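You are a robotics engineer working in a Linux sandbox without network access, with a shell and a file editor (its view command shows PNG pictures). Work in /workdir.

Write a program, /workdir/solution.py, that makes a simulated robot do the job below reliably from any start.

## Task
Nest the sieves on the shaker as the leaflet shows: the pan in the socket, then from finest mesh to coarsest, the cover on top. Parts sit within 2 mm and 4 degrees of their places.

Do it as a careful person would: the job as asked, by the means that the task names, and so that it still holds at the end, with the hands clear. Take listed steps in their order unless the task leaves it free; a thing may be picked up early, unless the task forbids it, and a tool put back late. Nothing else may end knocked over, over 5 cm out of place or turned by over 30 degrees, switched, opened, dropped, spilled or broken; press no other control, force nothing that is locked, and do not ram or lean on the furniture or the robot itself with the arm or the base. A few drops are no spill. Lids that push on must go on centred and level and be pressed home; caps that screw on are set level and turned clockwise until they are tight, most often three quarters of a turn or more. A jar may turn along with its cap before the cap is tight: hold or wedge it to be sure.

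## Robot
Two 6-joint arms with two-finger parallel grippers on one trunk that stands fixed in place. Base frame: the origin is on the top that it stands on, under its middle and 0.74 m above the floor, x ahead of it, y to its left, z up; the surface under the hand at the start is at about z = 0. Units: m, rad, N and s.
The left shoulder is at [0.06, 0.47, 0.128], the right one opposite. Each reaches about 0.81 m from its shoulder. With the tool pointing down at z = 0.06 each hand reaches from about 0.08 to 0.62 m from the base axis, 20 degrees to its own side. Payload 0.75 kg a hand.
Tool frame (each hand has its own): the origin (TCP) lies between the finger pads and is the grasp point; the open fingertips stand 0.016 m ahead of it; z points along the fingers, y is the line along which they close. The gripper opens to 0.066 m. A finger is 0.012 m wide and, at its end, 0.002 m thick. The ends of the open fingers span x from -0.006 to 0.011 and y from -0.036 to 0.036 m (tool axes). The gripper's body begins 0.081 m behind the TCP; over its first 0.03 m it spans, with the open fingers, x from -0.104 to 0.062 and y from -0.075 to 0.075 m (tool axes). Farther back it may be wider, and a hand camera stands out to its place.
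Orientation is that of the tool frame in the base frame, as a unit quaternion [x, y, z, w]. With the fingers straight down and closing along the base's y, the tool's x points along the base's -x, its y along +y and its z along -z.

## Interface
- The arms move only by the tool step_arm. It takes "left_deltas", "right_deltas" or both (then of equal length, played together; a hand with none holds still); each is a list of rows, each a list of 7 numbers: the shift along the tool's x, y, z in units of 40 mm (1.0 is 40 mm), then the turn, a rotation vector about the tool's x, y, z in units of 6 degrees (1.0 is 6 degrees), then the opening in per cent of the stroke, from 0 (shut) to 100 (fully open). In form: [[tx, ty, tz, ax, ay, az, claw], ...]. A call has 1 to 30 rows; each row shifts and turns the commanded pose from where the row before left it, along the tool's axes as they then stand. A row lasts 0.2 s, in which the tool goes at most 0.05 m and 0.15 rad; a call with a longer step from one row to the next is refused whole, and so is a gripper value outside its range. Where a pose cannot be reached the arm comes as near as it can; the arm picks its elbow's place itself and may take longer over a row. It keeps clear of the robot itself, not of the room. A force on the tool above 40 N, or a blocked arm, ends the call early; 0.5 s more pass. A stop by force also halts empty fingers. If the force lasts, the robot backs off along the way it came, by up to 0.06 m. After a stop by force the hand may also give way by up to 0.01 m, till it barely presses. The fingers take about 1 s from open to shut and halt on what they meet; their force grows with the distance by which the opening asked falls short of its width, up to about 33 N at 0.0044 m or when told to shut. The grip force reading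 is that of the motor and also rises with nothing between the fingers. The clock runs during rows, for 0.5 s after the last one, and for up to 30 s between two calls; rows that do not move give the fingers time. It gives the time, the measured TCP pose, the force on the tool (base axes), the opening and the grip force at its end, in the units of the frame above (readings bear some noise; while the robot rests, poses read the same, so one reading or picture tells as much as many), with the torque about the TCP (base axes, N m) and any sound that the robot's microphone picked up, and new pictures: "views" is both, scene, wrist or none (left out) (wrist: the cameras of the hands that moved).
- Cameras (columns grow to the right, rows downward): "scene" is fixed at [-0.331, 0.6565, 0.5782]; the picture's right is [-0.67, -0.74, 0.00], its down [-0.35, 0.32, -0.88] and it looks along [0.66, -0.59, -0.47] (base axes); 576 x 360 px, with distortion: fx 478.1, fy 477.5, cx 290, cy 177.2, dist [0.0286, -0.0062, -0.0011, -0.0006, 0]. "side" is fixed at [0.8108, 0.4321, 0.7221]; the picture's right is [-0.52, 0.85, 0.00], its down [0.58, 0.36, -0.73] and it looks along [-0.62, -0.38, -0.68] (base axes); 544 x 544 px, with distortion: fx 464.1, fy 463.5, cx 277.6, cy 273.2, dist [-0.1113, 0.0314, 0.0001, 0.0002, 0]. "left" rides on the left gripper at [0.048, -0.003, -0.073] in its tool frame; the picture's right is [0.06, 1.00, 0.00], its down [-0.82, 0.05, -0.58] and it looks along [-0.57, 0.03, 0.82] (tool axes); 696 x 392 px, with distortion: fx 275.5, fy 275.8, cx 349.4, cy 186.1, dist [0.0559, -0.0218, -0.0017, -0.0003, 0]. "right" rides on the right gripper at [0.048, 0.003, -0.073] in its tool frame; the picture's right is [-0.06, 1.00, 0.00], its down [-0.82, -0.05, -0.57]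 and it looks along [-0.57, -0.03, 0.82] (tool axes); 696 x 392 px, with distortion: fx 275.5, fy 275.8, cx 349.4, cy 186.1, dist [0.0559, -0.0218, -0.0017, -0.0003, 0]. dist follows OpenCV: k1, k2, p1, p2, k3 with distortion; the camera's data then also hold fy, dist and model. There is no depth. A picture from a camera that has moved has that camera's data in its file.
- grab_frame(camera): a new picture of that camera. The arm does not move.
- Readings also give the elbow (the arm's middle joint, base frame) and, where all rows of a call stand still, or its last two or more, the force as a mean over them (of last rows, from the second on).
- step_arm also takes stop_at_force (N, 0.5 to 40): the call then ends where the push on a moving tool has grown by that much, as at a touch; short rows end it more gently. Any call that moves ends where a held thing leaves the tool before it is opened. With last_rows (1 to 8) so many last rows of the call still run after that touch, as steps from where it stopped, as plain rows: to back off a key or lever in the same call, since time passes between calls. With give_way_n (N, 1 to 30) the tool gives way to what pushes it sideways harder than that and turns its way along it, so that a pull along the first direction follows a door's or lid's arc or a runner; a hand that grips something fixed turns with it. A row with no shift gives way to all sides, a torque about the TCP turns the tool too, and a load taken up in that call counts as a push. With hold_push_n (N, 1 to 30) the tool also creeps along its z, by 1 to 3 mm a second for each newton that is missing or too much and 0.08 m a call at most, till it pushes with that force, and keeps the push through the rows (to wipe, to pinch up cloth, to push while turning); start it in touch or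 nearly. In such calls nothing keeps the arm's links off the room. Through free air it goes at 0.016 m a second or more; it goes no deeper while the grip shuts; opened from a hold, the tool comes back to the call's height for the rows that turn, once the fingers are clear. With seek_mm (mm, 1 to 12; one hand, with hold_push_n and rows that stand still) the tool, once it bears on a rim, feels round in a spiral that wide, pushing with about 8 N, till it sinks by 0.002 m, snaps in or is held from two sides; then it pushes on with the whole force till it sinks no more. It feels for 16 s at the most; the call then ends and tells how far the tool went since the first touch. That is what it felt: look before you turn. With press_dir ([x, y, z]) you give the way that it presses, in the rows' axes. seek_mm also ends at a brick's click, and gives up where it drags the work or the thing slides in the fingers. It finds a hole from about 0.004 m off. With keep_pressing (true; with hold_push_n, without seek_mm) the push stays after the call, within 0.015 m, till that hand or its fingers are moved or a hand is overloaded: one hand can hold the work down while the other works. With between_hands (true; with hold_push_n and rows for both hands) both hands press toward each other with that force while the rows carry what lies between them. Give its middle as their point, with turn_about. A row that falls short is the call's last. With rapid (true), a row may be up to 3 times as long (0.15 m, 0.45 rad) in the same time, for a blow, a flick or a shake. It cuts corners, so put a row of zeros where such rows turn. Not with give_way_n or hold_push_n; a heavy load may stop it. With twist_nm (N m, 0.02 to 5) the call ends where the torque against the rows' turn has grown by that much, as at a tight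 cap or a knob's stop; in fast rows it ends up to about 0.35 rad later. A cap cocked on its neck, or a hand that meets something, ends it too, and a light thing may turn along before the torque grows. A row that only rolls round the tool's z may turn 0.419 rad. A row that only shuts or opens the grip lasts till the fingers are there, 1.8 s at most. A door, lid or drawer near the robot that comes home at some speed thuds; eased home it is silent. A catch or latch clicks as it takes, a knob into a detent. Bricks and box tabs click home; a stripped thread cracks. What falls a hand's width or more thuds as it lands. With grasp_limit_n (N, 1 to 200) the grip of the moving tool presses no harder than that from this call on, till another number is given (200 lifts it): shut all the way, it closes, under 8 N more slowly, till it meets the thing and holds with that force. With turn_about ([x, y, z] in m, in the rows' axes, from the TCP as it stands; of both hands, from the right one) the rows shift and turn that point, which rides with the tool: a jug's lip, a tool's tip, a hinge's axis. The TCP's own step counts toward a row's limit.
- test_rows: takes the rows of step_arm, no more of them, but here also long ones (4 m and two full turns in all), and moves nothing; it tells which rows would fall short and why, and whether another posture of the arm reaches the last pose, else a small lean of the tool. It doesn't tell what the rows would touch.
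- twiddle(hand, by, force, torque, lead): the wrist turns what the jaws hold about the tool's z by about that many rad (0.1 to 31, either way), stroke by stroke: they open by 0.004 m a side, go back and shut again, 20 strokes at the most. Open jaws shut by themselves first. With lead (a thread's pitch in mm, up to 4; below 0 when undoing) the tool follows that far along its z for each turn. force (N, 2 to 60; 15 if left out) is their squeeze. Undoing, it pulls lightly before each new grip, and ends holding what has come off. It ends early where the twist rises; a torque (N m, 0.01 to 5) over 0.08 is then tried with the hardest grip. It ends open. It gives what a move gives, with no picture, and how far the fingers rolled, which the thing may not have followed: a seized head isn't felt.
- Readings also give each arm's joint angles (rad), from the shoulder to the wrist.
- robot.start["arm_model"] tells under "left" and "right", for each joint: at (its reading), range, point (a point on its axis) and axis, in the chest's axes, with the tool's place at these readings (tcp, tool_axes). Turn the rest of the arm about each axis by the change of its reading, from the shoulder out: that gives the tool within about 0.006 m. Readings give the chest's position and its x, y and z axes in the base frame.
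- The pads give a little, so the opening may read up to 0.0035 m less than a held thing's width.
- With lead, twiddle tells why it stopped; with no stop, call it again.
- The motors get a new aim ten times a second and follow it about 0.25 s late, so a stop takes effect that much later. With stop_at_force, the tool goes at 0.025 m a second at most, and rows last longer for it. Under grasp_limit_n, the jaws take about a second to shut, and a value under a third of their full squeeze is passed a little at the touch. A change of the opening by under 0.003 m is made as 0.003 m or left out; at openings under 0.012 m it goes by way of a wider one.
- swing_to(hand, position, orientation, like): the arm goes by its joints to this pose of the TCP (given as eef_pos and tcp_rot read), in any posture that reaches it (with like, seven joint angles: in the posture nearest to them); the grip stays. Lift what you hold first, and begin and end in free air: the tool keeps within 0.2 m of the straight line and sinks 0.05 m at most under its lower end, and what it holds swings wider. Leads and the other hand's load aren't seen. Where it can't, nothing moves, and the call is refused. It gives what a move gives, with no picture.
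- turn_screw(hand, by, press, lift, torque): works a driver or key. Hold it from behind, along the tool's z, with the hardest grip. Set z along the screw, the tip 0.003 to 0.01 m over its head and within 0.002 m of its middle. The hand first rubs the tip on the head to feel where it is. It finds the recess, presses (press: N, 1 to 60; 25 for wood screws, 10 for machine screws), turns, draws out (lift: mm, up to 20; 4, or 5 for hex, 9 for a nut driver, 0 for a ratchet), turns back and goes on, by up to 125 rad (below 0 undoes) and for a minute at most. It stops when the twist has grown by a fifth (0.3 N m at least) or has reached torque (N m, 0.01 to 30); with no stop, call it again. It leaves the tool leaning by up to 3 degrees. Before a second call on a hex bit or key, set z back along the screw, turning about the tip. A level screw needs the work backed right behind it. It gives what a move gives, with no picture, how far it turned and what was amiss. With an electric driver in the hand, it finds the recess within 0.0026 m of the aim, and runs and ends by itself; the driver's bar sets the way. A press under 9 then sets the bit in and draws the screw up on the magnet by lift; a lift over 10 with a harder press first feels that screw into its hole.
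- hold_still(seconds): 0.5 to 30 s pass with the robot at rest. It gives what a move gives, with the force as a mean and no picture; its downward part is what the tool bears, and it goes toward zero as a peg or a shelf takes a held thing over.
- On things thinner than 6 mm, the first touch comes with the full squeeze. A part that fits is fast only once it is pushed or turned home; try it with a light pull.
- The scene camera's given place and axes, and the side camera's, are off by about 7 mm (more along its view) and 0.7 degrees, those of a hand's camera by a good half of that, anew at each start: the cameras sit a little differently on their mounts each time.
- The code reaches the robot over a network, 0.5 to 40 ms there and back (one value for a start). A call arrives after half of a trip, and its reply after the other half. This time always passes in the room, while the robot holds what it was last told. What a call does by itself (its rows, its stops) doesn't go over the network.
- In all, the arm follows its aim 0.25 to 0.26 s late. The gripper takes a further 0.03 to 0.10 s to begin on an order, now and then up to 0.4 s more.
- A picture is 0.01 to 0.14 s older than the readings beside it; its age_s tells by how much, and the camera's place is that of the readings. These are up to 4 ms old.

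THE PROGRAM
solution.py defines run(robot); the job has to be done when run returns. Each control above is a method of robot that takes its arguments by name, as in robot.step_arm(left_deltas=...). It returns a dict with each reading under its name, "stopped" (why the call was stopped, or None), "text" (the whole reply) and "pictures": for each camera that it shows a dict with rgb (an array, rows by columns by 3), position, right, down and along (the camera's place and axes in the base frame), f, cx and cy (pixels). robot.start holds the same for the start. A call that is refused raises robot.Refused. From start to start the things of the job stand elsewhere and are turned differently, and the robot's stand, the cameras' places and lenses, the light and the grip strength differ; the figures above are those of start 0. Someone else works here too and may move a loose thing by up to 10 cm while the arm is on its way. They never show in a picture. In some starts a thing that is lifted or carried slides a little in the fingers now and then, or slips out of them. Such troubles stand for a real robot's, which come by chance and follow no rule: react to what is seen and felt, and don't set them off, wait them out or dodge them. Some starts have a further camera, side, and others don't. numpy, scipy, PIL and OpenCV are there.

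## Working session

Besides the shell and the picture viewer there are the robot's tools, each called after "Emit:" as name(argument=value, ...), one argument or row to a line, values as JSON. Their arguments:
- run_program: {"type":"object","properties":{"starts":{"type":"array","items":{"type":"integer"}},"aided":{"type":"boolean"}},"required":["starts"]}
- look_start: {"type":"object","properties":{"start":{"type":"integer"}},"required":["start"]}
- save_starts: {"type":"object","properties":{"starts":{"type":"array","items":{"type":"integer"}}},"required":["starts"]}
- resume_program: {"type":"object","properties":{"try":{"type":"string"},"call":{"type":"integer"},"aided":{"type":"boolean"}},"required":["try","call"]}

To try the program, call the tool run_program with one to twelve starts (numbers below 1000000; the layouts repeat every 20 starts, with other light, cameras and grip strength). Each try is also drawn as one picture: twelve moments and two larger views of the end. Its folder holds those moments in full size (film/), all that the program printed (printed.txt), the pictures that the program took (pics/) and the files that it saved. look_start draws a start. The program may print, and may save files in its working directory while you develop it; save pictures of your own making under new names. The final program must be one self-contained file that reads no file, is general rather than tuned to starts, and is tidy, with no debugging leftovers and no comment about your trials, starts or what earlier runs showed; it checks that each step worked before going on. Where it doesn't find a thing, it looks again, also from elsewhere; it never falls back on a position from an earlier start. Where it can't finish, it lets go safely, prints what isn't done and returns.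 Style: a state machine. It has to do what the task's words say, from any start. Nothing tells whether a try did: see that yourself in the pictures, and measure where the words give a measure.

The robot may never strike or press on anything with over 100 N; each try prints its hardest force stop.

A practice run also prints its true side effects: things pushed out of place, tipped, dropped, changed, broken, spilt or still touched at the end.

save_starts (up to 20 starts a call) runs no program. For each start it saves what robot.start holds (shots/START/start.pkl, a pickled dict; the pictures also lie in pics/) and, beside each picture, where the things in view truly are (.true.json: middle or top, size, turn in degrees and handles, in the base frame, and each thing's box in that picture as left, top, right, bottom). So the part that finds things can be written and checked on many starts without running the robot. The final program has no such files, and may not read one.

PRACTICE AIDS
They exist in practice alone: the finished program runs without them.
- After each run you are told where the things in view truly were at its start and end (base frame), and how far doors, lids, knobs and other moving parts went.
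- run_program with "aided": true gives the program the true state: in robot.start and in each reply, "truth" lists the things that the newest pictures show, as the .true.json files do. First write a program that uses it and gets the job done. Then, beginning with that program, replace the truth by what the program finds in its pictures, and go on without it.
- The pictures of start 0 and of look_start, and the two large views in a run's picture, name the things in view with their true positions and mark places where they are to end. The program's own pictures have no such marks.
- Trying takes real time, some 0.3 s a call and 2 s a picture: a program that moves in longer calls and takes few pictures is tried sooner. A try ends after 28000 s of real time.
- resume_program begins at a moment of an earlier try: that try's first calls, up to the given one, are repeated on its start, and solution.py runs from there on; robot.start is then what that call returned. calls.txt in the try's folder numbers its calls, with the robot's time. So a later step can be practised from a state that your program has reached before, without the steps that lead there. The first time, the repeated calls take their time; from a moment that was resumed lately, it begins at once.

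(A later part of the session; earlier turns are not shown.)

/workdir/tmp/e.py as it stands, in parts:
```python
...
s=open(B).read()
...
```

```bash
cd /workdir && cat src/p6_job.py
```

```text
# ---------------------------------------------------------------- the job

class Job:
    """A state machine: each state is a method that returns the next one."""

    TRIES = 20      # for each part
    MISHAPS = (0, 0), (0, 8), (0, 16), (20, 0), (-20, 0), (40, 0), (-40, 0)     # swing (degrees) and slide (mm)

    def __init__(self, robot):
        self.robot = robot
        self.arms = [Arm(robot, "left"), Arm(robot, "right")]
        self.world = World(self.arms)
        self.level = 0              # how many parts are nested
        self.spent = Counter()      # tries, by level
        self.arm = None             # the arm that is at work
        self.grasp = None
        self.tried = []             # grasps that did not take the next part
        self.astray = []            # how far each nested part sits off the socket's axis
        self.shifts = Counter()     # corrections of that, by level
        self.held = None            # the held part's pose in the tool frame
        self.source = None          # where it was taken from
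        self.target = None          # where it is to sit
        self.descent = None

    def run(self):
        state = self.survey
        while state:
            try:
                state = state()
            except Interrupted as reason:
                print("A move ended early:", reason)
                state = self.recover

    # ---- what the states share

    @property
    def name(self):
        return NEST[self.level]

    @property
    def kind(self):
        return KINDS[self.name]

    @property
    def base(self):
        """The name of what the next part goes into."""
        return NEST[self.level - 1] if self.level else "socket"

    def may_try(self, extra=0):
        """Counts a try at the next part; False when there have been too many."""
        self.spent[self.level] += 1
        return self.spent[self.level] <= self.TRIES + extra

    def seat(self):
        return Pose(self.world.where(self.base).top + self.kind.rise * UP, UP)

    def posts(self, without=None):
        """What the hands must keep clear of, as upright cylinders."""
        posts = [(0, 0, 0.05, 1.0)] + [(*arm.chain.shoulder[:2], 0.1, 0.1) for arm in self.arms]
        for name in self.world.latest:
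            x, y, z = self.world.where(name).top
            if name == "socket":
                posts += [(x, y, 0.104, z - 0.018), (x, y, 0.056, z - 0.011), (x, y, 0.037, z)]
            elif name != without:
                pose = self.world.where(name)
                posts.append((x, y, 0.03 + 0.012 * norm(pose.axis[:2]), rims(pose)[:, 2].max() + KINDS[name].crest))
        return np.array(posts)

    def fenced(self, posts):
        """With a sloping wall past the farthest place where a part has stood on this side: the leaflet may be there."""
        far = max([spot[0] for spot in self.world.spots() if spot[1] * self.arm.side > 0], default=0.3)
        return np.vstack([posts, [(far + 5.05 + 0.03 * step, 0, 5, 0.06 * (step + 1)) for step in range(4)]])

    def move(self, goal):
        load = rims(self.held) if self.held else np.zeros((0, 3))
        self.arm.travel(plan_route(self.arm, goal, self.posts(), load))

    def park(self):
        side = self.arm.side
        self.move(self.arm.chain.solve(np.array([0.25, 0.38 * side, 0.25]), pointing(-20 * DEG * side, 0)))

    def move_to_see(self, point, distance):
        joints = plan_look(self.arm, point, distance, self.posts())
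        if joints is not None:
            self.move(joints)

    def take_over(self, arm):
        if self.arm not in (None, arm):
            self.park()
        self.arm = arm

    def scan(self, view, heights=(0.036,)):
        """Notes the loose parts that a view shows, and the socket if it is still missing."""
        socket = find_socket(view) if "socket" not in self.world.latest else None
        if socket:
            self.world.record("socket", view, socket.pose, 0.035)
        found = {name: fit for name, fit in find_parts(view, NEST[self.level:], heights).items()
                 if name not in self.world.latest or norm(fit.pose.top - self.world.where(name).top) < 0.15}
        for name, fit in found.items():
            self.world.record(name, view, fit.pose, 0.03)
        return found

    def measure(self, view, name, guess, shown=0.45):
        """Fits a thing near a guess and notes it; None if the view does not bear it out."""
        if guess.pose.fallen and name in KINDS and KINDS[name].fallen:
            fit = locate_fallen(view, name, KINDS[name].fallen, guess, guess.pose.axis)
        else:
            fit = locate(view, KINDS[name].shape if name in KINDS else SOCKET, guess)
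            fit = fit if fit.shown >= shown and bears_out(view, name, fit) else None
        if fit:
            self.world.record(name, view, fit.pose, 0.02)
        return fit and fit.pose

    def gripping(self):
        return self.arm.claw == 0 and self.arm.opening > self.kind.width - 0.008

    def measure_held(self, view, doubt):
        """Finds the held part anew, also if it has slid or swung between the pads; False if it is not there."""
        if not self.gripping():
            return False
        fits = []
        for error, angle, slide in [(doubt, 0, 0)] + [(4 * MM, *mishap) for mishap in self.MISHAPS]:
            spin = turn([0, angle * DEG, 0])
            pose = self.held.raised(-slide * MM).out_of(PAD - spin @ PAD, spin).out_of(*view.tool)
            fits.append(locate(view, self.kind.shape, Guess(pose, error, error, error / 0.025)))
            if fits[-1].match > 0.62:
                break
        fit = max(fits, key=lambda fit: fit.match + 0.03 * (fit is fits[0]))
        if fit.match < (0.38 if self.name == "pan" else 0.5):
            return False
        self.held = fit.pose.into(*view.tool)
        view.screens = [(self.kind.hull, fit.pose)]
        return True

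    def plan(self):
        pose, posts = self.world.where(self.name), self.posts(self.name)
        posts = self.fenced(posts) if pose.fallen else posts
        return plan_grasp(self.arms, self.kind, pose, self.seat(), posts, self.tried)

    def sits(self, pose):
        """Whether a pose is level and fully down in the seat."""
        error = pose.top - self.seat().top
        return abs(error[2]) < 3.5 * MM and norm(error[:2]) < 6 * MM and tilt(pose.axis) < 3.2 * DEG

    def seated(self, view):
        """Looks for the part on the nest, and whether it sits there."""
        seat = self.seat()
        pose = (self.measure(view, self.name, Guess(seat, 3 * MM, 3 * MM, 3 * DEG))
                or self.measure(view, self.name, Guess(seat.raised(0.006), 9 * MM, 6 * MM, 12 * DEG)))
        return pose is not None and self.sits(pose)

    def steer_held(self, top, *how):
        """Lowers the held part until its skirt is where it would be with the upper face level at a point."""
        depth = self.kind.rise + self.kind.dip / 2
        return self.descent.to(top - depth * UP - self.arm.pose[1] @ self.held.raised(-depth).top, *how)

    def let_go(self):
        """Opens the fingers a little, rises clear of the part and draws back to see all of it."""
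        arm, self.held = self.arm, None
        arm.set_claw(min(self.kind.width + 0.014, FULL_OPENING))
        arm.rise_to(arm.pose[0][2] + self.kind.crest - self.kind.tips + 0.01)
        arm.claw = 100.0
        arm.nudge(0.005 * UP - 0.025 * arm.pose[1][:, 2])

    # ---- the states

    def survey(self):
        """Looks over both boards, and calibrates each camera by its own fingers."""
        views = []
        for arm, y in zip(self.arms, (0.2, -0.28)):
            self.arm, shots = arm, [(self.robot.start["pictures"][arm.name], arm.read, arm.opening)]
            for x, lean in ((0.2, -25), (0.32, -20)):
                self.move(arm.chain.solve(np.array([x, y, 0.27]), pointing(0, lean * DEG)))
                shots.append(arm.shoot())
            self.park()
            arm.shift = camera_shift([(picture, *arm.chain.pose(read)) for picture, read, _ in shots])
            views += [(arm, shot) for shot in shots[1:]]
        for arm, shot in views:
            self.scan(arm.view(shot))
            self.world.calibrate()
        return self.view_socket

    def view_socket(self):
        """Each hand takes a close look at the socket, which ties the two arms together."""
        for arm in self.arms:
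            if "socket" not in self.world.latest:
                return self.search
            self.take_over(arm)
            top = self.world.where("socket").top
            self.move_to_see(top, 0.17)
            view = arm.view()
            if not self.measure(view, "socket", Guess(Pose(top, UP), 9 * MM, 6 * MM, 2 * DEG)):
                self.world.forget("socket")
                self.scan(view)
            self.world.calibrate()
        return self.choose

    def search(self):
        """Looks from place after place for what is missing, also on top of other things."""
        if not self.may_try():
            return self.finish
        missing = "socket" if "socket" not in self.world.latest else self.name
        trace = self.world.traces.get(missing, Pose(np.array([0.3, 0.0, 0.0]), UP))
        first = np.r_[trace.top[:2], 0.03]
        places = [np.array([x, y, 0.03]) for x in (0.15, 0.3, 0.45) for y in (-0.42, -0.25, -0.1, 0.1, 0.28)]
        for place in [first] + sorted(places, key=lambda place: norm(place - first)):
            arm = self.arms[int(place[1] < 0)]
            joints = plan_look(arm, place, 0.3, self.posts())
            if joints is not None:
                self.take_over(arm)
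                self.move(joints)
                view = arm.view()
                self.scan(view, (0.036, 0.068, 0.1))
                if missing not in self.world.latest and missing == self.name and self.kind.fallen:
                    fit = find_fallen(view, missing, self.kind.fallen, self.posts(), trace.axis * [1, 1, 0])
                    if fit:
                        self.world.record(missing, view, fit.pose, 0.0)
                if missing in self.world.latest:
                    return self.view_socket if missing == "socket" else self.choose
        return self.finish

    def choose(self):
        """Picks the arm for the next part and looks at the part from above."""
        if self.level == len(NEST) or not self.may_try():
            return self.finish
        if self.name not in self.world.latest or "socket" not in self.world.latest:
            return self.search
        self.grasp = self.plan()
        if not self.grasp:
            return self.finish
        self.take_over(self.grasp.arm)
        pose = self.world.where(self.name)
        self.move_to_see(pose.top, 0.2)
        view = self.arm.view()
        if self.name not in self.scan(view) and not self.measure(view, self.name, Guess(pose, 6 * MM, 6 * MM, 6 * DEG)):
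            self.world.forget(self.name)
            return self.search
        self.world.calibrate()
        self.grasp = self.plan()
        return self.reach if self.grasp and self.grasp.arm is self.arm else self.choose

    def reach(self):
        """Brings the open fingers round the part, looking again at each stage."""
        arm, grasp, pose = self.arm, self.grasp, self.world.where(self.name)
        self.tried.append(grasp)
        origin, axes = hover_for(*grasp.tool(pose), pose.approach)
        self.move(arm.chain.solve(origin, axes))
        arm.rise_to(origin[2] - 6 * MM)
        clear = self.kind.crest - self.kind.tips + 7 * MM
        for doubt, height, slack in ((5 * MM, clear, 1.5 * MM), (3 * MM, 0.0, MM)):
            pose, last = self.measure(arm.view(), self.name, Guess(pose, doubt, 1.6 * doubt, 6 * DEG)), pose
            if not pose or pose.axis @ last.axis < np.cos(30 * DEG):
                return self.withdraw
            origin, axes = grasp.tool(pose)
            if height:
                self.descent = Descent(arm, origin, axes, pose.approach)
            if not self.descent.to(origin + height * pose.approach, slack, 10 * MM):
                return self.withdraw
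        return self.grip

    def grip(self):
        """Shuts the fingers on the part."""
        arm, self.source = self.arm, self.world.where(self.name)
        self.held = self.source.into(*arm.pose)
        arm.set_claw(0.0)
        if abs(arm.opening - self.kind.width) > 0.005:
            return self.withdraw
        self.tried = []
        self.world.forget(self.name)
        if self.source.fallen:
            return self.stand_up
        return self.shift if len(self.astray) > self.level and self.sits(self.source) else self.lift

    def stand_up(self):
        """Turns a part that had fallen over toward upright, and sets it on a spot that is known to be free."""
        arm = self.arm
        arm.rise_to(0.1)
        spots = [(a + b) / 2 for a, b in combinations_with_replacement(self.world.spots(), 2) if norm(a - b) < 0.25]
        origin, axes = plan_stand(arm, self.held, spots, self.fenced(self.posts()))
        self.move(arm.chain.solve(origin + 0.055 * UP, axes))
        Descent(arm, origin, axes, UP).to(origin, 10 * MM, 6 * MM, 10 * MM)
        self.world.traces[self.name] = self.held.out_of(*arm.pose)
        self.let_go()
        return self.search

    def shift(self):
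        """A part that sits in the nest is not lifted, only moved aside to straighten the nest."""
        self.shifts[self.level] += 1
        self.target = Pose(self.source.top + plan_shift(self.astray[:self.level + 1]), UP)
        return self.lower if self.measure_held(self.arm.view(), 2 * MM) else self.lost

    def lift(self):
        """Lifts the part and checks that it came along and is still held well."""
        arm = self.arm
        arm.rise_to(arm.pose[0][2] + 0.045)
        if not self.measure_held(arm.view(), 3 * MM):
            return self.lost
        slid = (TIP - self.held.top) @ self.held.axis - self.kind.tips
        return self.set_down if slid > 9 * MM and self.spent[self.level] < 8 else self.carry

    def carry(self):
        """Takes the part to the nest's side, from where the camera sees past it."""
        arm, seat = self.arm, self.seat()
        # The more the tool leans, the farther back it has to stand for the camera to see the whole rim.
        aside = [min(0.05 * self.held.axis[0], -0.016), 0.068 * arm.side, self.kind.dip + 0.024]
        goal = Pose(seat.top + turn(UP * arm.chain.heading(seat.top)) @ aside, UP)
        origin, axes = tool_for(self.held, goal, arm.chain.heading(goal.top))
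        if arm.chain.ease(arm.chain.solve(origin, axes)) < -0.1:
            return self.set_down
        self.move(arm.chain.solve(origin, axes))
        arm.rise_to(origin[2] - 3 * MM)
        view = arm.view()
        if not self.measure_held(view, 2 * MM):
            return self.lost
        guess = Guess(Pose(self.world.where(self.base).top, UP), 4 * MM, 3 * MM, 1.5 * DEG)
        if not self.measure(view, self.base, guess, 0.25):
            return self.carry if self.may_try() and self.spent[self.level] % 2 else self.set_down
        self.world.calibrate()
        return self.align

    def align(self):
        """Centres the part just over its seat, by what shows of the rim below it."""
        arm, seat, held = self.arm, self.seat(), self.held
        origin, axes = tool_for(held, seat, arm.chain.heading(seat.top))
        arm.rise_to(origin[2] + self.kind.dip + 0.023)
        self.descent = Descent(arm, origin, axes, UP)
        self.steer_held(seat.top + (self.kind.dip + 0.009) * UP, 1.2 * MM, 6 * MM)
        view = arm.view()
        if not self.measure_held(view, MM):
            return self.lost
        if tilt(self.held.out_of(*arm.pose).axis) > 2.5 * DEG:
            return self.retry
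        below = locate_rim(view, KINDS[self.base].shape if self.level else SOCKET, self.world.where(self.base).top)
        # Each part has play in the next; some of it is used to keep the nest over the socket's axis.
        upright = plan_shift(self.astray[:self.level]) if self.level else np.zeros(3)
        self.target = Pose(below + unit(upright) * min(norm(upright), 0.8 * MM) + self.kind.rise * UP, UP)
        return self.lower

    def lower(self):
        """Lowers the part into its seat, without bearing on the nest."""
        top = self.target.top
        if self.steer_held(top + (self.kind.dip + 0.002) * UP, 0.8 * MM, 3 * MM):
            self.steer_held(top + 1.2 * MM * UP, self.kind.slack, 3 * MM, 7 * MM)
        if not self.measure_held(self.arm.view(), MM):
            return self.lost
        pose = self.held.out_of(*self.arm.pose)
        inside = pose.top[2] - top[2] < self.kind.dip - 2.5 * MM and tilt(pose.axis) < 4 * DEG
        return self.release if inside else self.retry

    def retry(self):
        """Lifts a part that did not go in, for another try."""
        self.arm.rise_to(self.arm.pose[0][2] + 0.03)
        return self.carry if self.may_try() else self.set_down

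    def release(self):
        """Lets go and checks that the part sits level in its place."""
        self.let_go()
        return self.gauge if self.seated(self.arm.view()) else self.inspect

    def gauge(self):
        """Measures from two sides how far the parts sit off the socket's axis, and has them shifted if too far."""
        self.astray = [np.zeros(3)]
        if self.name == "pan":
            return self.accept
        heights = np.cumsum([KINDS[name].rise for name in NEST[:self.level + 1]])
        stack = [(KNOB if name == "cover" else BAND, height) for name, height in zip(NEST, heights)][1:]
        socket, sides = self.world.place("socket"), []
        for arm in sorted(self.arms, key=lambda arm: arm is not self.arm):
            self.take_over(arm)
            self.move(plan_side_look(arm, socket, self.posts()))
            sides.append(side_offsets(arm.view(), socket, stack))
        for pair in zip(*sides):
            rows = np.vstack([*pair, 0.1 * np.eye(2, 3)])
            self.astray.append(np.r_[np.linalg.lstsq(rows[:, :2], rows[:, 2], rcond=None)[0], 0])
        crooked = norm(np.array(self.astray)).max() > 1.35 * MM
        may_shift = self.shifts[self.level] < 3 and self.spent[self.level] < self.TRIES - 3
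        return self.choose if crooked and may_shift else self.accept

    def accept(self):
        self.level += 1
        self.world.calibrate()
        return self.choose

    def inspect(self):
        """Looks at the nest after a mishap: the part may sit on it, and those below may be gone."""
        self.move_to_see(self.seat().top, 0.17)
        view = self.arm.view()
        if self.seated(view):
            return self.gauge
        if self.name in self.world.latest and norm(self.world.where(self.name).top - self.seat().top) < 0.04:
            return self.choose
        for level in range(self.level, -1, -1):
            base = (("socket",) + NEST)[level]
            if self.measure(view, base, Guess(self.world.where(base), 5 * MM, 3 * MM, 2 * DEG)):
                for name in NEST[level:self.level]:
                    self.world.forget(name)
                self.level = level
                return self.choose
        if not self.level:
            self.world.forget("socket")
        return self.choose

    def withdraw(self):
        """Opens the fingers and rises, to look for the part again."""
        self.held = None
        self.arm.set_claw(FULL_OPENING)
        self.arm.rise_to(self.arm.pose[0][2] + 0.04)
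        return self.choose

    def lost(self):
        """The part is not in the fingers as it should be."""
        if self.gripping():
            return self.set_down
        print("The", self.name, "part has left the fingers.")
        self.world.traces[self.name] = trace = self.held.out_of(*self.arm.pose)
        self.withdraw()
        return self.inspect if norm((trace.top - self.seat().top)[:2]) < 0.13 else self.search

    def set_down(self):
        """Puts the held part back where it was taken from."""
        arm = self.arm
        origin, axes = tool_for(self.held, self.source, self.grasp.heading)
        self.move(arm.chain.solve(origin + 0.045 * UP, axes))
        Descent(arm, origin, axes, UP).to(origin + MM * UP, 1.5 * MM, 6 * MM, 12 * MM)
        self.let_go()
        self.measure(arm.view(), self.name, Guess(self.source, 5 * MM, 5 * MM, 8 * DEG))
        return self.inspect

    def recover(self):
        """Rises after a move that was stopped."""
        if not self.may_try(extra=6):
            return self.abandon
        with suppress(Interrupted):
            if self.held and not self.gripping():
                self.arm.set_claw(FULL_OPENING)
            self.arm.rise_to(self.arm.pose[0][2] + 0.03)
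        self.arm.resume()
        if self.held and self.gripping():
            return self.stand_up if self.source.fallen else self.retry
        if self.held:
            return self.lost
        if self.level == len(NEST):
            return self.finish
        return self.inspect if "socket" in self.world.latest else self.search

    def abandon(self):
        """When no move goes through any more: lowers what is held until it bears on something."""
        with suppress(Interrupted):
            if self.held:
                origin, axes = self.arm.pose
                Descent(self.arm, origin, axes, UP).to(origin * [1, 1, 0], 0.01, 0.012)
        with suppress(Interrupted):
            self.withdraw()
        return self.report

    def finish(self):
        self.park()
        return self.report

    def report(self):
        if self.level < len(NEST):
            print("Not nested:", ", ".join(NEST[self.level:]))


def run(robot):
    Job(robot).run()
```

```bash
cd /workdir && ls runs/029_start123 runs/028_start074 2>/dev/null | head -30; ls runs | tail -40; grep -n "def side_offsets" -A32 src/*.py; grep -n "def plan_side_look" -A30 src/p5_plan.py; grep -n "def plan_shift" -A30 src/p5_plan.py
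```

```text
runs/029_start123:
calls.txt
film
film.png
pics
printed.txt
solution.py
024_start104
024_start111
024_start60
024_start62
024_start65
024_start73
024_start76
024_start77
025_start104
025_start64
026_start11
026_start5
026_start8
027_start11
027_start2
027_start5
028_start104
028_start61
028_start63
028_start66
028_start67
028_start68
028_start69
028_start70
028_start72
028_start74
028_start75
028_start79
029_start112
029_start113
029_start114
029_start115
029_start116
029_start117
029_start118
029_start119
029_start120
029_start121
029_start122
029_start123
src/p3_find.py:192:def side_offsets(view, socket, stack):
src/p3_find.py-193-    """For each shape and height in the nest: the direction across a side view, and its offset that way."""
src/p3_find.py-194-    foot = refine(view, FOOT, Guess(Pose(socket, UP), 4 * MM, 4 * MM, 1.5 * DEG), np.zeros(5), (4, 3, 2, 1.4, 0.9))
src/p3_find.py-195-    foot = refine(view, FOOT, Guess(foot.pose, 2 * MM, MM, 2 * DEG), np.zeros(5), (1.4, 0.9, 0.6, 0.6))
src/p3_find.py-196-    rows = []
src/p3_find.py-197-    for shape, height in stack:
src/p3_find.py-198-        place = foot.pose.raised(height)
src/p3_find.py-199-        part = refine(view, shape, Guess(place, 2 * MM, MM, 0.01 * DEG), np.zeros(5), (3, 2, 1.4, 0.9, 0.6, 0.6))
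src/p3_find.py-200-        across = unit(np.cross(place.axis, place.top - view.eye))
src/p3_find.py-201-        rows.append(np.r_[across[:2], (part.pose.top - place.top) @ across] * (min(foot.match, part.match) > 0.4))
src/p3_find.py-202-    return rows
181:def plan_side_look(arm, socket, posts):
182-    """A posture whose camera sees the nest from the side, about at right angles to the other hand's view."""
183-    options = []
184-    for heading in -arm.side * np.arange(45, 81, 5) * DEG:
185-        joints = arm.chain.solve(socket + turn(UP * heading) @ [-0.13, 0, 0.15], pointing(heading, 30 * DEG))
186-        room, ease = clearance(arm, joints, posts), arm.chain.ease(joints)
187-        options.append((abs(heading) + 2 * max(0.2 - ease, 0) + 100 * max(0.035 - room, 0), joints))
188-    return min(options, key=lambda option: option[0])[1]
189-
190-
191-def plan_shift(offsets):
192-    """How to shift the top one of parts with these offsets from the axis, so that the nest stands straightest.
193-
194-    A part drags the one below it along as soon as its play is used up.
195-    """
196-    steps = np.arange(-2, 2.1, 0.2) * MM
197-    chain = [np.array([(x, y, 0) for x in steps for y in steps])]
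198-    for offset in offsets[-2::-1]:
199-        gap = offset - chain[-1]
200-        chain.append(chain[-1] + unit(gap) * np.minimum(norm(gap), PLAY)[:, None])
201-    return chain[0][(norm(np.array(chain)) ** 4).sum(0).argmin()] - offsets[-1]
202-
203-
204-def plan_route(arm, goal, posts, load):
205-    """Postures that lead to a goal, by way of higher or nearer ones where things are in the way."""
206-    chain = arm.chain
207-
208-    def detours(joints):
209-        origin, axes = chain.pose(joints)
210-        inward = unit((chain.shoulder - origin) * [1, 1, 0])
211-        vias = [chain.solve(origin + up * UP + back * inward, axes)
191:def plan_shift(offsets):
192-    """How to shift the top one of parts with these offsets from the axis, so that the nest stands straightest.
193-
194-    A part drags the one below it along as soon as its play is used up.
195-    """
196-    steps = np.arange(-2, 2.1, 0.2) * MM
197-    chain = [np.array([(x, y, 0) for x in steps for y in steps])]
198-    for offset in offsets[-2::-1]:
199-        gap = offset - chain[-1]
200-        chain.append(chain[-1] + unit(gap) * np.minimum(norm(gap), PLAY)[:, None])
201-    return chain[0][(norm(np.array(chain)) ** 4).sum(0).argmin()] - offsets[-1]
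202-
203-
204-def plan_route(arm, goal, posts, load):
205-    """Postures that lead to a goal, by way of higher or nearer ones where things are in the way."""
206-    chain = arm.chain
207-
208-    def detours(joints):
209-        origin, axes = chain.pose(joints)
210-        inward = unit((chain.shoulder - origin) * [1, 1, 0])
211-        vias = [chain.solve(origin + up * UP + back * inward, axes)
212-                for up, back in ((0.05, 0), (0.12, 0), (0.03, 0.08), (0.1, 0.12), (0.22, 0.05))]
213-        return [[]] + [[via] for via in vias if chain.ease(via) > -0.05]
214-
215-    legs = {}
216-
217-    def cost(route):
218-        for a, b in zip(route, route[1:]):
219-            if (id(a), id(b)) not in legs:
220-                length = norm(chain.pose(a)[0] - chain.pose(b)[0]) + 0.1 * norm(a - b)
221-                steps = np.linspace(a, b, int(length / 0.02) + 3)[1:-1]
```

```bash
cd /workdir && cat src/p2_vision.py; cat dev/fits.py; df -h /workdir | tail -1; nproc
```

```text
# ---------------------------------------------------------------- the parts

@dataclass(frozen=True)
class Shape:
    """A turned part, in mm; heights count from its upper face."""
    edges: tuple    # radius, height, weight, shade on the near side and on the far side (1: brighter inside)
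    walls: tuple    # radius, lower end, upper end
    solids: tuple   # inner radius, outer radius, lower end, upper end


SIEVE = Shape(edges=((29, 0, 1, 1, 0), (27, 0, 0.6, 0, -1), (22.4, -22.4, 0.6, 1, 1), (29, -24, 0.8, 0, 0)),
              walls=((29, -24, 0),),
              solids=((27, 29, -24, 0),))
PAN = Shape(edges=((29, 0, 1, 1, 1), (27, 0, 0.6, -1, -1), (26, -29.2, 0.4, 0, 0), (29, -30.3, 0.5, 0, 0)),
            walls=((29, -30.3, 0),),
            solids=((27, 29, -30.3, 0),))
COVER = Shape(edges=((29, 0, 1, 1, 0), (8, 17, 0.8, 1, 0), (9, 0, 1, -1, -1)),
              walls=((9, 0, 16),),
              solids=((0, 29, -3, 0), (0, 9, 0, 16)))
SOCKET = Shape(edges=((36, 0, 1, 1, 0), (31, 0, 1, -1, -1), (29.5, -1.6, 0.5, 1, -1), (36, -12, 0.8, -1, -1),
                      (54.8, -12, 0.8, 1, -1)),
               walls=(),
               solids=((29.5, 36, -12, -1.6), (31, 36, -1.6, 0)))

# On its side or upside down: a sieve with its skirt, and the pan.
FALLEN_SIEVE = Shape(edges=((29, 0, 1, 0, 0), (27, 0, 0.5, 0, 0), (22.4, -22.4, 0.6, 0, 0), (29, -24, 0.7, 0, 0),
                            (22.3, -24.2, 0.6, 0, 0), (24.2, -31, 0.7, 0, 0), (22.4, -31, 0.8, 0, 0)),
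                     walls=((29, -24, 0), (25.4, -29, -24)),
                     solids=((27, 29, -24, 0), (22.4, 24.2, -31, -24), (0, 27, -24, -22.4)))
FALLEN_PAN = Shape(edges=((29, 0, 1, 0, 0), (27, 0, 0.6, 0, 0), (26, -29.2, 0.4, 0, 0), (29, -31, 1, 0, 0)),
                   walls=((29, -31, 0),),
                   solids=((27, 29, -31, 0), (0, 27, -31, -29.2)))

# Seen from the side: the socket with the nest in it, a sieve in the nest, and the cover on it.
FOOT = Shape(edges=((36, 0, 1, 1, 0), (36, -12, 0.8, -1, -1), (54.8, -12, 1, 1, -1)),
             walls=(),
             solids=((0, 36, -12, 0), (0, 29.5, 0, 190)))
BAND = Shape(edges=((29, 0, 1, 0, 0), (29, -24, 1, 0, 0)), walls=((29, -24, 0),), solids=((0, 29, -60, 30),))
KNOB = Shape(edges=((9, 0, 0.3, 0, 0),), walls=((9, 1, 8), (9, 8, 15), (29, -3, 0)), solids=((0, 9, -3, 30),))

# The edges of one open finger in the tool frame (mm): back of the pad, tip, outer flank.
FINGER_EDGES = (((-1.4, 33, 15), (-10.5, 33, -40), 16),
                ((-0.5, 33, 16), (7.5, 33, 16), 6),
                ((10.1, 35, 13), (20.5, 48, -30), 16))
FINGER_OUTLINE = ((-13, 33, -55), (-1.3, 33, 16), (9.4, 34, 16), (20.5, 48, -30), (26, 62, -45), (28, 75, -55))
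FULL_OPENING = 66 * MM


def hidden(solids, points, eye):
    """Which points the solids hide from the eye, all in the part's own frame (mm)."""
    ray = eye - points
    rise = np.where(np.abs(ray[..., 2]) < 1e-6, 1e-6, ray[..., 2])
    a = np.maximum(ray[..., 0] ** 2 + ray[..., 1] ** 2, 1e-9)
    b = points[..., 0] * ray[..., 0] + points[..., 1] * ray[..., 1]
    c = points[..., 0] ** 2 + points[..., 1] ** 2
    result = np.zeros(a.shape, bool)
    for inner, outer, low, high in solids:
        ends = (low + 0.1 - points[..., 2]) / rise, (high - 0.1 - points[..., 2]) / rise
        first, last = np.maximum(np.minimum(*ends), 0), np.minimum(np.maximum(*ends), 1)
        nearest = np.clip(-b / a, first, last)
        least, most = (a * nearest + 2 * b) * nearest + c, np.maximum(
            (a * first + 2 * b) * first, (a * last + 2 * b) * last) + c
        result |= (last > first) & (least < (outer - 0.05) ** 2) & (most > (inner + 0.05) ** 2)
    return result


def local_frames(tops, axes, eye):
    """For each pose a frame (rows x, y, z) whose x points to the eye's side, and the eye in it."""
    offset = eye - tops
    height = (offset * axes).sum(-1, keepdims=True)
    toward = unit(offset - height * axes + 1e-9 * np.cross(axes, [0.6, 0.8, 0.0]))
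    frames = np.stack([toward, np.cross(axes, toward), axes], -2)
    return frames, np.einsum("...ij,...j->...i", frames, offset) / MM


def outline(shape, tops, axes, eye, count):
    """Points along a shape's edges at many poses: place, direction, weight (0 if hidden), shade."""
    frames, eyes = local_frames(tops, axes, eye)
    points, along, weight, shade = [], [], [], []
    for radius, height, worth, near, far in shape.edges:
        angle = np.linspace(0, 2 * np.pi, int(count * min(1, radius / 16)), endpoint=False) + 0.03
        ring = np.stack([np.cos(angle), np.sin(angle), 0 * angle], -1)
        points.append(np.broadcast_to(radius * ring + height * UP, (len(tops),) + ring.shape))
        along.append(np.cross(UP, ring))
        # Seen edge-on, a circle's two halves fall on one line, which bears out little.
        roundness = np.abs(eyes[:, 2:] - height) / norm(eyes)[:, None]
        weight.append(np.repeat(worth * np.clip(roundness / 0.2, 0.35, 1), len(ring), 1))
        shade.append(np.where(ring[:, 0] * eyes[:, :1] > radius, near, far))
    for radius, low, high in shape.walls:
        heights = np.linspace(low, high, count // 8 + 2)[1:-1]
        cosine = np.minimum(radius / np.maximum(eyes[:, :1], 1e-6), 1)
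        for side in (-1, 1):
            points.append(np.stack(np.broadcast_arrays(
                radius * cosine, side * radius * np.sqrt(1 - cosine ** 2), heights), -1))
            along.append(np.tile(UP, (len(heights), 1)))
            weight.append(np.repeat(cosine < 0.9, len(heights), 1))
            shade.append(np.zeros((len(tops), len(heights))))
    points = np.concatenate(points, 1)
    weight = np.concatenate(weight, 1) * ~hidden(shape.solids, points, eyes[:, None])
    return tops[:, None] + MM * points @ frames, np.concatenate(along) @ frames, weight, np.concatenate(shade, 1)


# ---------------------------------------------------------------- pictures

BLEED = 0.32    # px by which a blurred edge at full contrast shifts toward its dark side


def sample(image, pixels, how=cv2.INTER_LINEAR):
    grid = np.ascontiguousarray(pixels, np.float32).reshape(len(pixels), -1, 2)
    values = cv2.remap(image, grid, None, how, borderMode=cv2.BORDER_REPLICATE)
    return values.reshape(pixels.shape[:-1] + image.shape[2:])


def edge_field(image, blur):
    """How strong an edge each pixel holds, with twice its normal's angle as a vector."""
    smooth = cv2.GaussianBlur(image, (0, 0), blur)
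    level = cv2.GaussianBlur(image.mean(2), (0, 0), 3 * blur) + 40
    gx, gy = (cv2.Sobel(smooth, cv2.CV_32F, *order) * (blur / 8) for order in ((1, 0), (0, 1)))
    twice = np.dstack([(gx * gx - gy * gy).mean(2), 2 * (gx * gy).mean(2)])
    return cv2.GaussianBlur(twice / (norm(twice) + (0.03 * level) ** 2)[..., None], (0, 0), 0.7 * blur)


class View:
    """A hand camera's picture, with the camera's place in the base frame."""

    def __init__(self, picture, shift=0.0):
        self.image = cv2.GaussianBlur(picture["rgb"].astype(np.float32), (0, 0), 0.5)
        self.eye = np.array(picture["position"]) + shift
        self.axes = Rotation.from_matrix([picture[k] for k in ("right", "down", "along")]).as_matrix()
        self.focal = np.array([picture["f"], picture.get("fy", picture["f"])])
        self.centre = np.array([picture["cx"], picture["cy"]])
        self.lens = np.array(picture.get("dist", np.zeros(5)), float)
        self.clear = np.zeros(self.image.shape[:2], np.uint8)
        self.clear[2:-2, 2:-2] = 1
        self.screens = []
        self.fields = {}

    def project(self, points):
        seen = (points - self.eye) @ self.axes.T
        depth = np.maximum(seen[..., 2], 1e-3)
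        x, y = np.clip(seen[..., 0] / depth, -1.7, 1.7), np.clip(seen[..., 1] / depth, -1.0, 1.0)
        k1, k2, p1, p2, k3 = self.lens
        r2 = x * x + y * y
        gain = 1 + r2 * (k1 + r2 * (k2 + r2 * k3))
        bent = np.stack([x * gain + 2 * p1 * x * y + p2 * (r2 + 2 * x * x),
                         y * gain + 2 * p2 * x * y + p1 * (r2 + 2 * y * y)], -1)
        return bent * self.focal + self.centre

    def scale(self, point):
        """Pixels to the millimetre at a point."""
        return self.focal[0] * MM / max((point - self.eye) @ self.axes[2], 0.03)

    def mask_fingers(self, origin, axes, opening):
        """Leaves out what lies behind the fingers."""
        corners = np.array(FINGER_OUTLINE) * MM - [0, (FULL_OPENING - opening) / 2, 0]
        height, width = self.clear.shape
        for side in (-1, 1):
            rim = self.project(origin + corners * [1, side, 1] @ axes.T)
            rim = np.vstack([rim, [width * (0.5 + side), 2 * height], [rim[0, 0], 2 * height]]).astype(np.int32)
            cv2.fillPoly(self.clear, [rim], 0)
            cv2.polylines(self.clear, [rim], True, 0, 4)

    def shows(self, points, pixels):
        shown = sample(self.clear, pixels, cv2.INTER_NEAREST) > 0
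        for solids, pose in self.screens:
            frame, eye = local_frames(pose.top, pose.axis, self.eye)
            shown &= ~hidden(solids, (points - pose.top) @ frame.T / MM, eye)
        return shown

    def trace(self, shape, tops, axes, count):
        """A shape's edge points at many poses, with their pixels, normals, weights and shades."""
        points, along, weight, shade = outline(shape, tops, axes, self.eye, count)
        pixels = self.project(points)
        step = self.project(points + 0.1 * MM * along) - pixels
        normals = unit(step[..., ::-1] * [-1, 1])
        return points, pixels, normals, weight, self.shows(points, pixels), shade

    def rough_score(self, shape, tops, axes, blur):
        if blur not in self.fields:
            self.fields[blur] = edge_field(self.image, blur)
        _, pixels, normals, weight, shown, _ = self.trace(shape, tops, axes, 24)
        found, (x, y) = sample(self.fields[blur], pixels), np.moveaxis(normals, -1, 0)
        match = found[..., 0] * (x * x - y * y) + found[..., 1] * 2 * x * y
        return (weight * shown * match).sum(1) / ((weight * shown).sum(1) + 0.1 * weight.sum(1))

    def edges_near(self, pixels, normals, shade, reach):
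        """The offsets (px) along each normal at which edges lie, and how clear each is (0 to 1)."""
        offsets = np.arange(-reach - 1.5, reach + 1.6, 0.5)
        sideways = np.array([-2.4, -1.2, 0, 1.2, 2.4])[:, None] * (normals[:, None, None, ::-1] * [-1, 1])
        strip = pixels[:, None, None] + offsets[:, None, None] * normals[:, None, None] + sideways
        profile = sample(self.image, strip, cv2.INTER_CUBIC).mean(2)
        slope, level = profile[:, 3:-1] - profile[:, 1:-3], profile.mean(2) + 1
        size = norm(slope) / np.sqrt(3)
        before, at, after = size[:, :-2], size[:, 1:-1], size[:, 2:]
        peak = (at > before) & (at >= after) & (shade[:, None] * slope[:, 1:-1].sum(2) <= 0)
        where = offsets[3:-3] + 0.25 * (before - after) / np.minimum(before - 2 * at + after, -1e-6) * peak
        bleed = BLEED * (level[:, 6:] - level[:, :-6]) / (level[:, 6:] + level[:, :-6])
        faint = 0.03 * (level[:, 3:-3] + 40)
        return where + bleed, peak * at ** 2 / (at ** 2 + faint ** 2)


# ---------------------------------------------------------------- fitting a shape

@dataclass(frozen=True)
class Guess:
    """An expected pose, and how far it may be off across its axis, along it (m) and in tilt."""
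    pose: Pose
    across: float
    along: float
    tilt: float

    def basis(self):
        first = unit(np.cross(self.pose.axis, [0.3, 0.95, 0.01]))
        return np.array([first, np.cross(self.pose.axis, first), self.pose.axis])

    def poses(self, errors):
        """Tops and axes for errors given in units of the doubt."""
        basis = self.basis()
        tops = self.pose.top + errors[:, :3] * [self.across, self.across, self.along] @ basis
        return tops, unit(self.pose.axis + self.tilt * errors[:, 3:] @ basis[:2])


@dataclass(frozen=True)
class Fit:
    pose: Pose
    match: float     # share of the edges in view that the picture bears out
    shown: float     # share of the edges that are in view
    worth: float     # match, less a charge for straying from the guess
    error: np.ndarray


def refine(view, shape, guess, error, widths):
    """Draws the shape's edges onto the picture's, with a capture width (px) that narrows."""
    probes = np.vstack([np.zeros(5), 1e-3 * np.eye(5)])
    for width in widths:
        tops, axes = guess.poses(error + probes)
        points, pixels, normals, weight, shown, shade = view.trace(shape, tops[:1], axes[:1], 48)
        use = (weight[0] > 0) & shown[0]
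        share = weight[0, use].sum() / weight.sum()
        if use.sum() < 12:
            return Fit(Pose(tops[0], axes[0]), 0.0, share, -1.0, error)
        points, pixels, normals, weight = points[0, use], pixels[0, use], normals[0, use], weight[0, use]
        moved = tops[1:, None] + points - tops[0] + np.cross(np.cross(axes[0], axes[1:])[:, None], points - tops[0])
        slopes = ((view.project(moved) - pixels) * normals).sum(2).T / 1e-3
        inward = np.sign(((pixels - view.project(tops[0] + ((points - tops[0]) @ axes[0])[:, None] * axes[0]))
                          * normals).sum(1))
        where, clear = view.edges_near(pixels, normals, shade[0, use] * inward, np.ceil(2.5 * width))
        step = np.zeros(5)
        for _ in range(3):
            pull = clear * np.exp(-0.5 * ((where - (slopes @ step)[:, None]) / width) ** 2)
            pull = pull * clear
            total = pull.sum(1)
            trust = 0.25 * weight * total / (total + 0.25) / width ** 2
            goal = (pull * where).sum(1) / np.maximum(total, 1e-9)
            step = np.linalg.solve((slopes.T * trust) @ slopes + np.eye(5), slopes.T @ (trust * goal) - error)
        error = error + step
    borne = (clear * np.exp(-0.5 * ((where - (slopes @ step)[:, None]) / 0.8) ** 2)).max(1)
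    match = weight @ borne / (weight.sum() + 3)
    tops, axes = guess.poses(error[None])
    return Fit(Pose(tops[0], axes[0]), match, share, match - 0.005 * error @ error, error)


def locate(view, shape, guess, rounds=2):
    """The best fit of a shape near a guess: random searches on blurred edges, then fine fits."""
    scale = view.scale(guess.pose.top)
    blur = 1.0 if scale < 1.3 else 1.6 if scale < 2.1 else 2.4
    grain = np.minimum([2 * MM / guess.across] * 2 + [3 * MM / guess.along] + [5 * DEG / guess.tilt] * 2, 0.6)
    random = np.random.default_rng(0)

    def best(errors, count):
        score = view.rough_score(shape, *guess.poses(errors), blur) - 0.005 * (errors ** 2).sum(1)
        return errors[np.argsort(-score)[:count]]

    fits = [refine(view, shape, guess, np.zeros(5), (1.4 * blur, 0.9 * blur, 0.9))]
    seeds = 1.2 * random.normal(size=(1200, 5))
    for _ in range(rounds):
        seeds = best(np.repeat(best(seeds, 16), 30, 0) + 0.7 * grain * random.normal(size=(480, 5)), 80)
        starts = []
        for seed in seeds:
            if len(starts) < 6 and all(norm((seed - other) / grain) > 1.5 for other in starts):
                starts.append(seed)
        fits += [refine(view, shape, guess, start, (1.4 * blur, 0.9 * blur, 0.9)) for start in starts]
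        leader = max(fits, key=lambda fit: fit.worth).error
        seeds, blur = leader + grain * random.normal(size=(800, 5)), 1.0
    return refine(view, shape, guess, leader, (0.8, 0.6, 0.6))


def camera_shift(shots):
    """How far a hand's camera truly sits from its stated place (tool axes), from its open fingers."""
    picture, origin, axes = shots[0]
    view = View(dict(picture, rgb=np.mean([shot[0]["rgb"] for shot in shots], 0)))
    view.eye, view.axes = axes.T @ (view.eye - origin), view.axes @ axes
    lines = [(np.multiply(a, [1, side, 1]) * MM, np.multiply(b, [1, side, 1]) * MM, count)
             for a, b, count in FINGER_EDGES for side in (-1, 1)]
    points = np.vstack([np.linspace(a, b, count) for a, b, count in lines])
    along = np.vstack([np.tile(unit(b - a), (count, 1)) for a, b, count in lines])
    normals = unit((view.project(points + 0.1 * MM * along) - view.project(points))[:, ::-1] * [-1, 1])
    twice = np.stack([normals[:, 0] ** 2 - normals[:, 1] ** 2, 2 * normals[:, 0] * normals[:, 1]], -1)
    grid = np.stack(np.meshgrid(np.arange(-10, 11), np.arange(-7, 8), np.arange(-14, 15)), -1).reshape(-1, 3) * MM
    found = sample(edge_field(view.image, 2.0), view.project(points - grid[:, None]))
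    shift = grid[(found * twice).sum((1, 2)).argmax()]
    for width in (3.0, 2.0, 1.5, 1.5):
        pixels = view.project(points - shift)
        slopes = ((view.project(points - shift - MM * np.eye(3)[:, None]) - pixels) * normals).sum(2).T
        where, clear = view.edges_near(pixels, normals, np.zeros(len(points)), 7)
        pull = clear ** 2 * np.exp(-0.5 * (where / width) ** 2)
        shift = shift + MM * np.linalg.solve((slopes.T * pull.sum(1)) @ slopes + 0.1 * np.eye(3),
                                             slopes.T @ (pull * where).sum(1))
    return shift

# usage: fits.py run cols size fit#...   (whole picture with the fit drawn if size==0)
import sys,os
exec(open('/workdir/dev/dbg.py').read())
def pics(run): return [f for f in sorted(glob.glob(run+'/pics/*.png'),key=lambda f:int(os.path.basename(f).split('_')[0])) if not os.path.basename(f).startswith('000')]
def mkview(run,f):
    v=View(dict(f['meta'],rgb=cv2.imread(pics(run)[f['n']-1])[...,::-1])); v.eye,v.axes=f['eye'],f['axes']; v.mask_fingers(*f['mask']); v.tool=f['mask'][:2]
    v.screens=[(a,Pose(*b)) for a,b in f.get('screens',[])]; return v
if __name__=='__main__':
    cols,size=int(sys.argv[1]),int(sys.argv[2]); ims=[]
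    for a in sys.argv[3:]:
        if a.startswith('runs'): run=a; L=pickle.load(open(run+'/log.pkl','rb')); continue
        f=L['fits'][int(a)]; v=mkview(run,f); sh=globals()[f['shape']]; P=Pose(*f['fit']); txt='%s #%s %s m%.2f s%.2f'%(run.split('_')[-1],a,f['state'],f['match'],f['shown'])
        if size: ims.append(draw(v,sh,P,size,txt))
        else:
            im=(255*(v.image[...,::-1].clip(0,255)/255)**0.75).astype(np.uint8).copy(); pts,pix,nor,w,s,_=v.trace(sh,P.top[None],P.axis[None],48)
            for p,x,y in zip(pix[0],w[0],s[0]):
                if x>0 and y: cv2.circle(im,(int(p[0]*8),int(p[1]*8)),8,(255,0,255),-1,cv2.LINE_AA,3)
            cv2.putText(im,txt,(3,386),0,0.5,(0,255,255),1); ims.append(im)
    cv2.imwrite('/workdir/tmp/a.png',mont(ims,cols))
/dev/vda        252G  3.3G   78G   4% /
2
```

```bash
cd /workdir && cat runs/029_start123/printed.txt | head; ls runs/028_start74; python3 - <<'E'
import cv2,numpy as np
a=[cv2.imread('runs/029_start123/pics/%s.png'%n) for n in ('677_right','680_left')]
cv2.imwrite('tmp/a.png',np.hstack([cv2.resize(x[:,130:566],None,fx=2,fy=2,interpolation=cv2.INTER_CUBIC) for x in a]))
E
```

```text
A move ended early: stopped in row 8 (left hand): the held thing left the tool; the commanded pose is now the measured one
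The purple part has left the fingers.
A move ended early: stopped in row 11 (left hand): the held thing left the tool; the commanded pose is now the measured one
The orange part has left the fingers.
calls.txt
debug.txt
film
film.png
log.pkl
pics
printed.txt
solution.py
```

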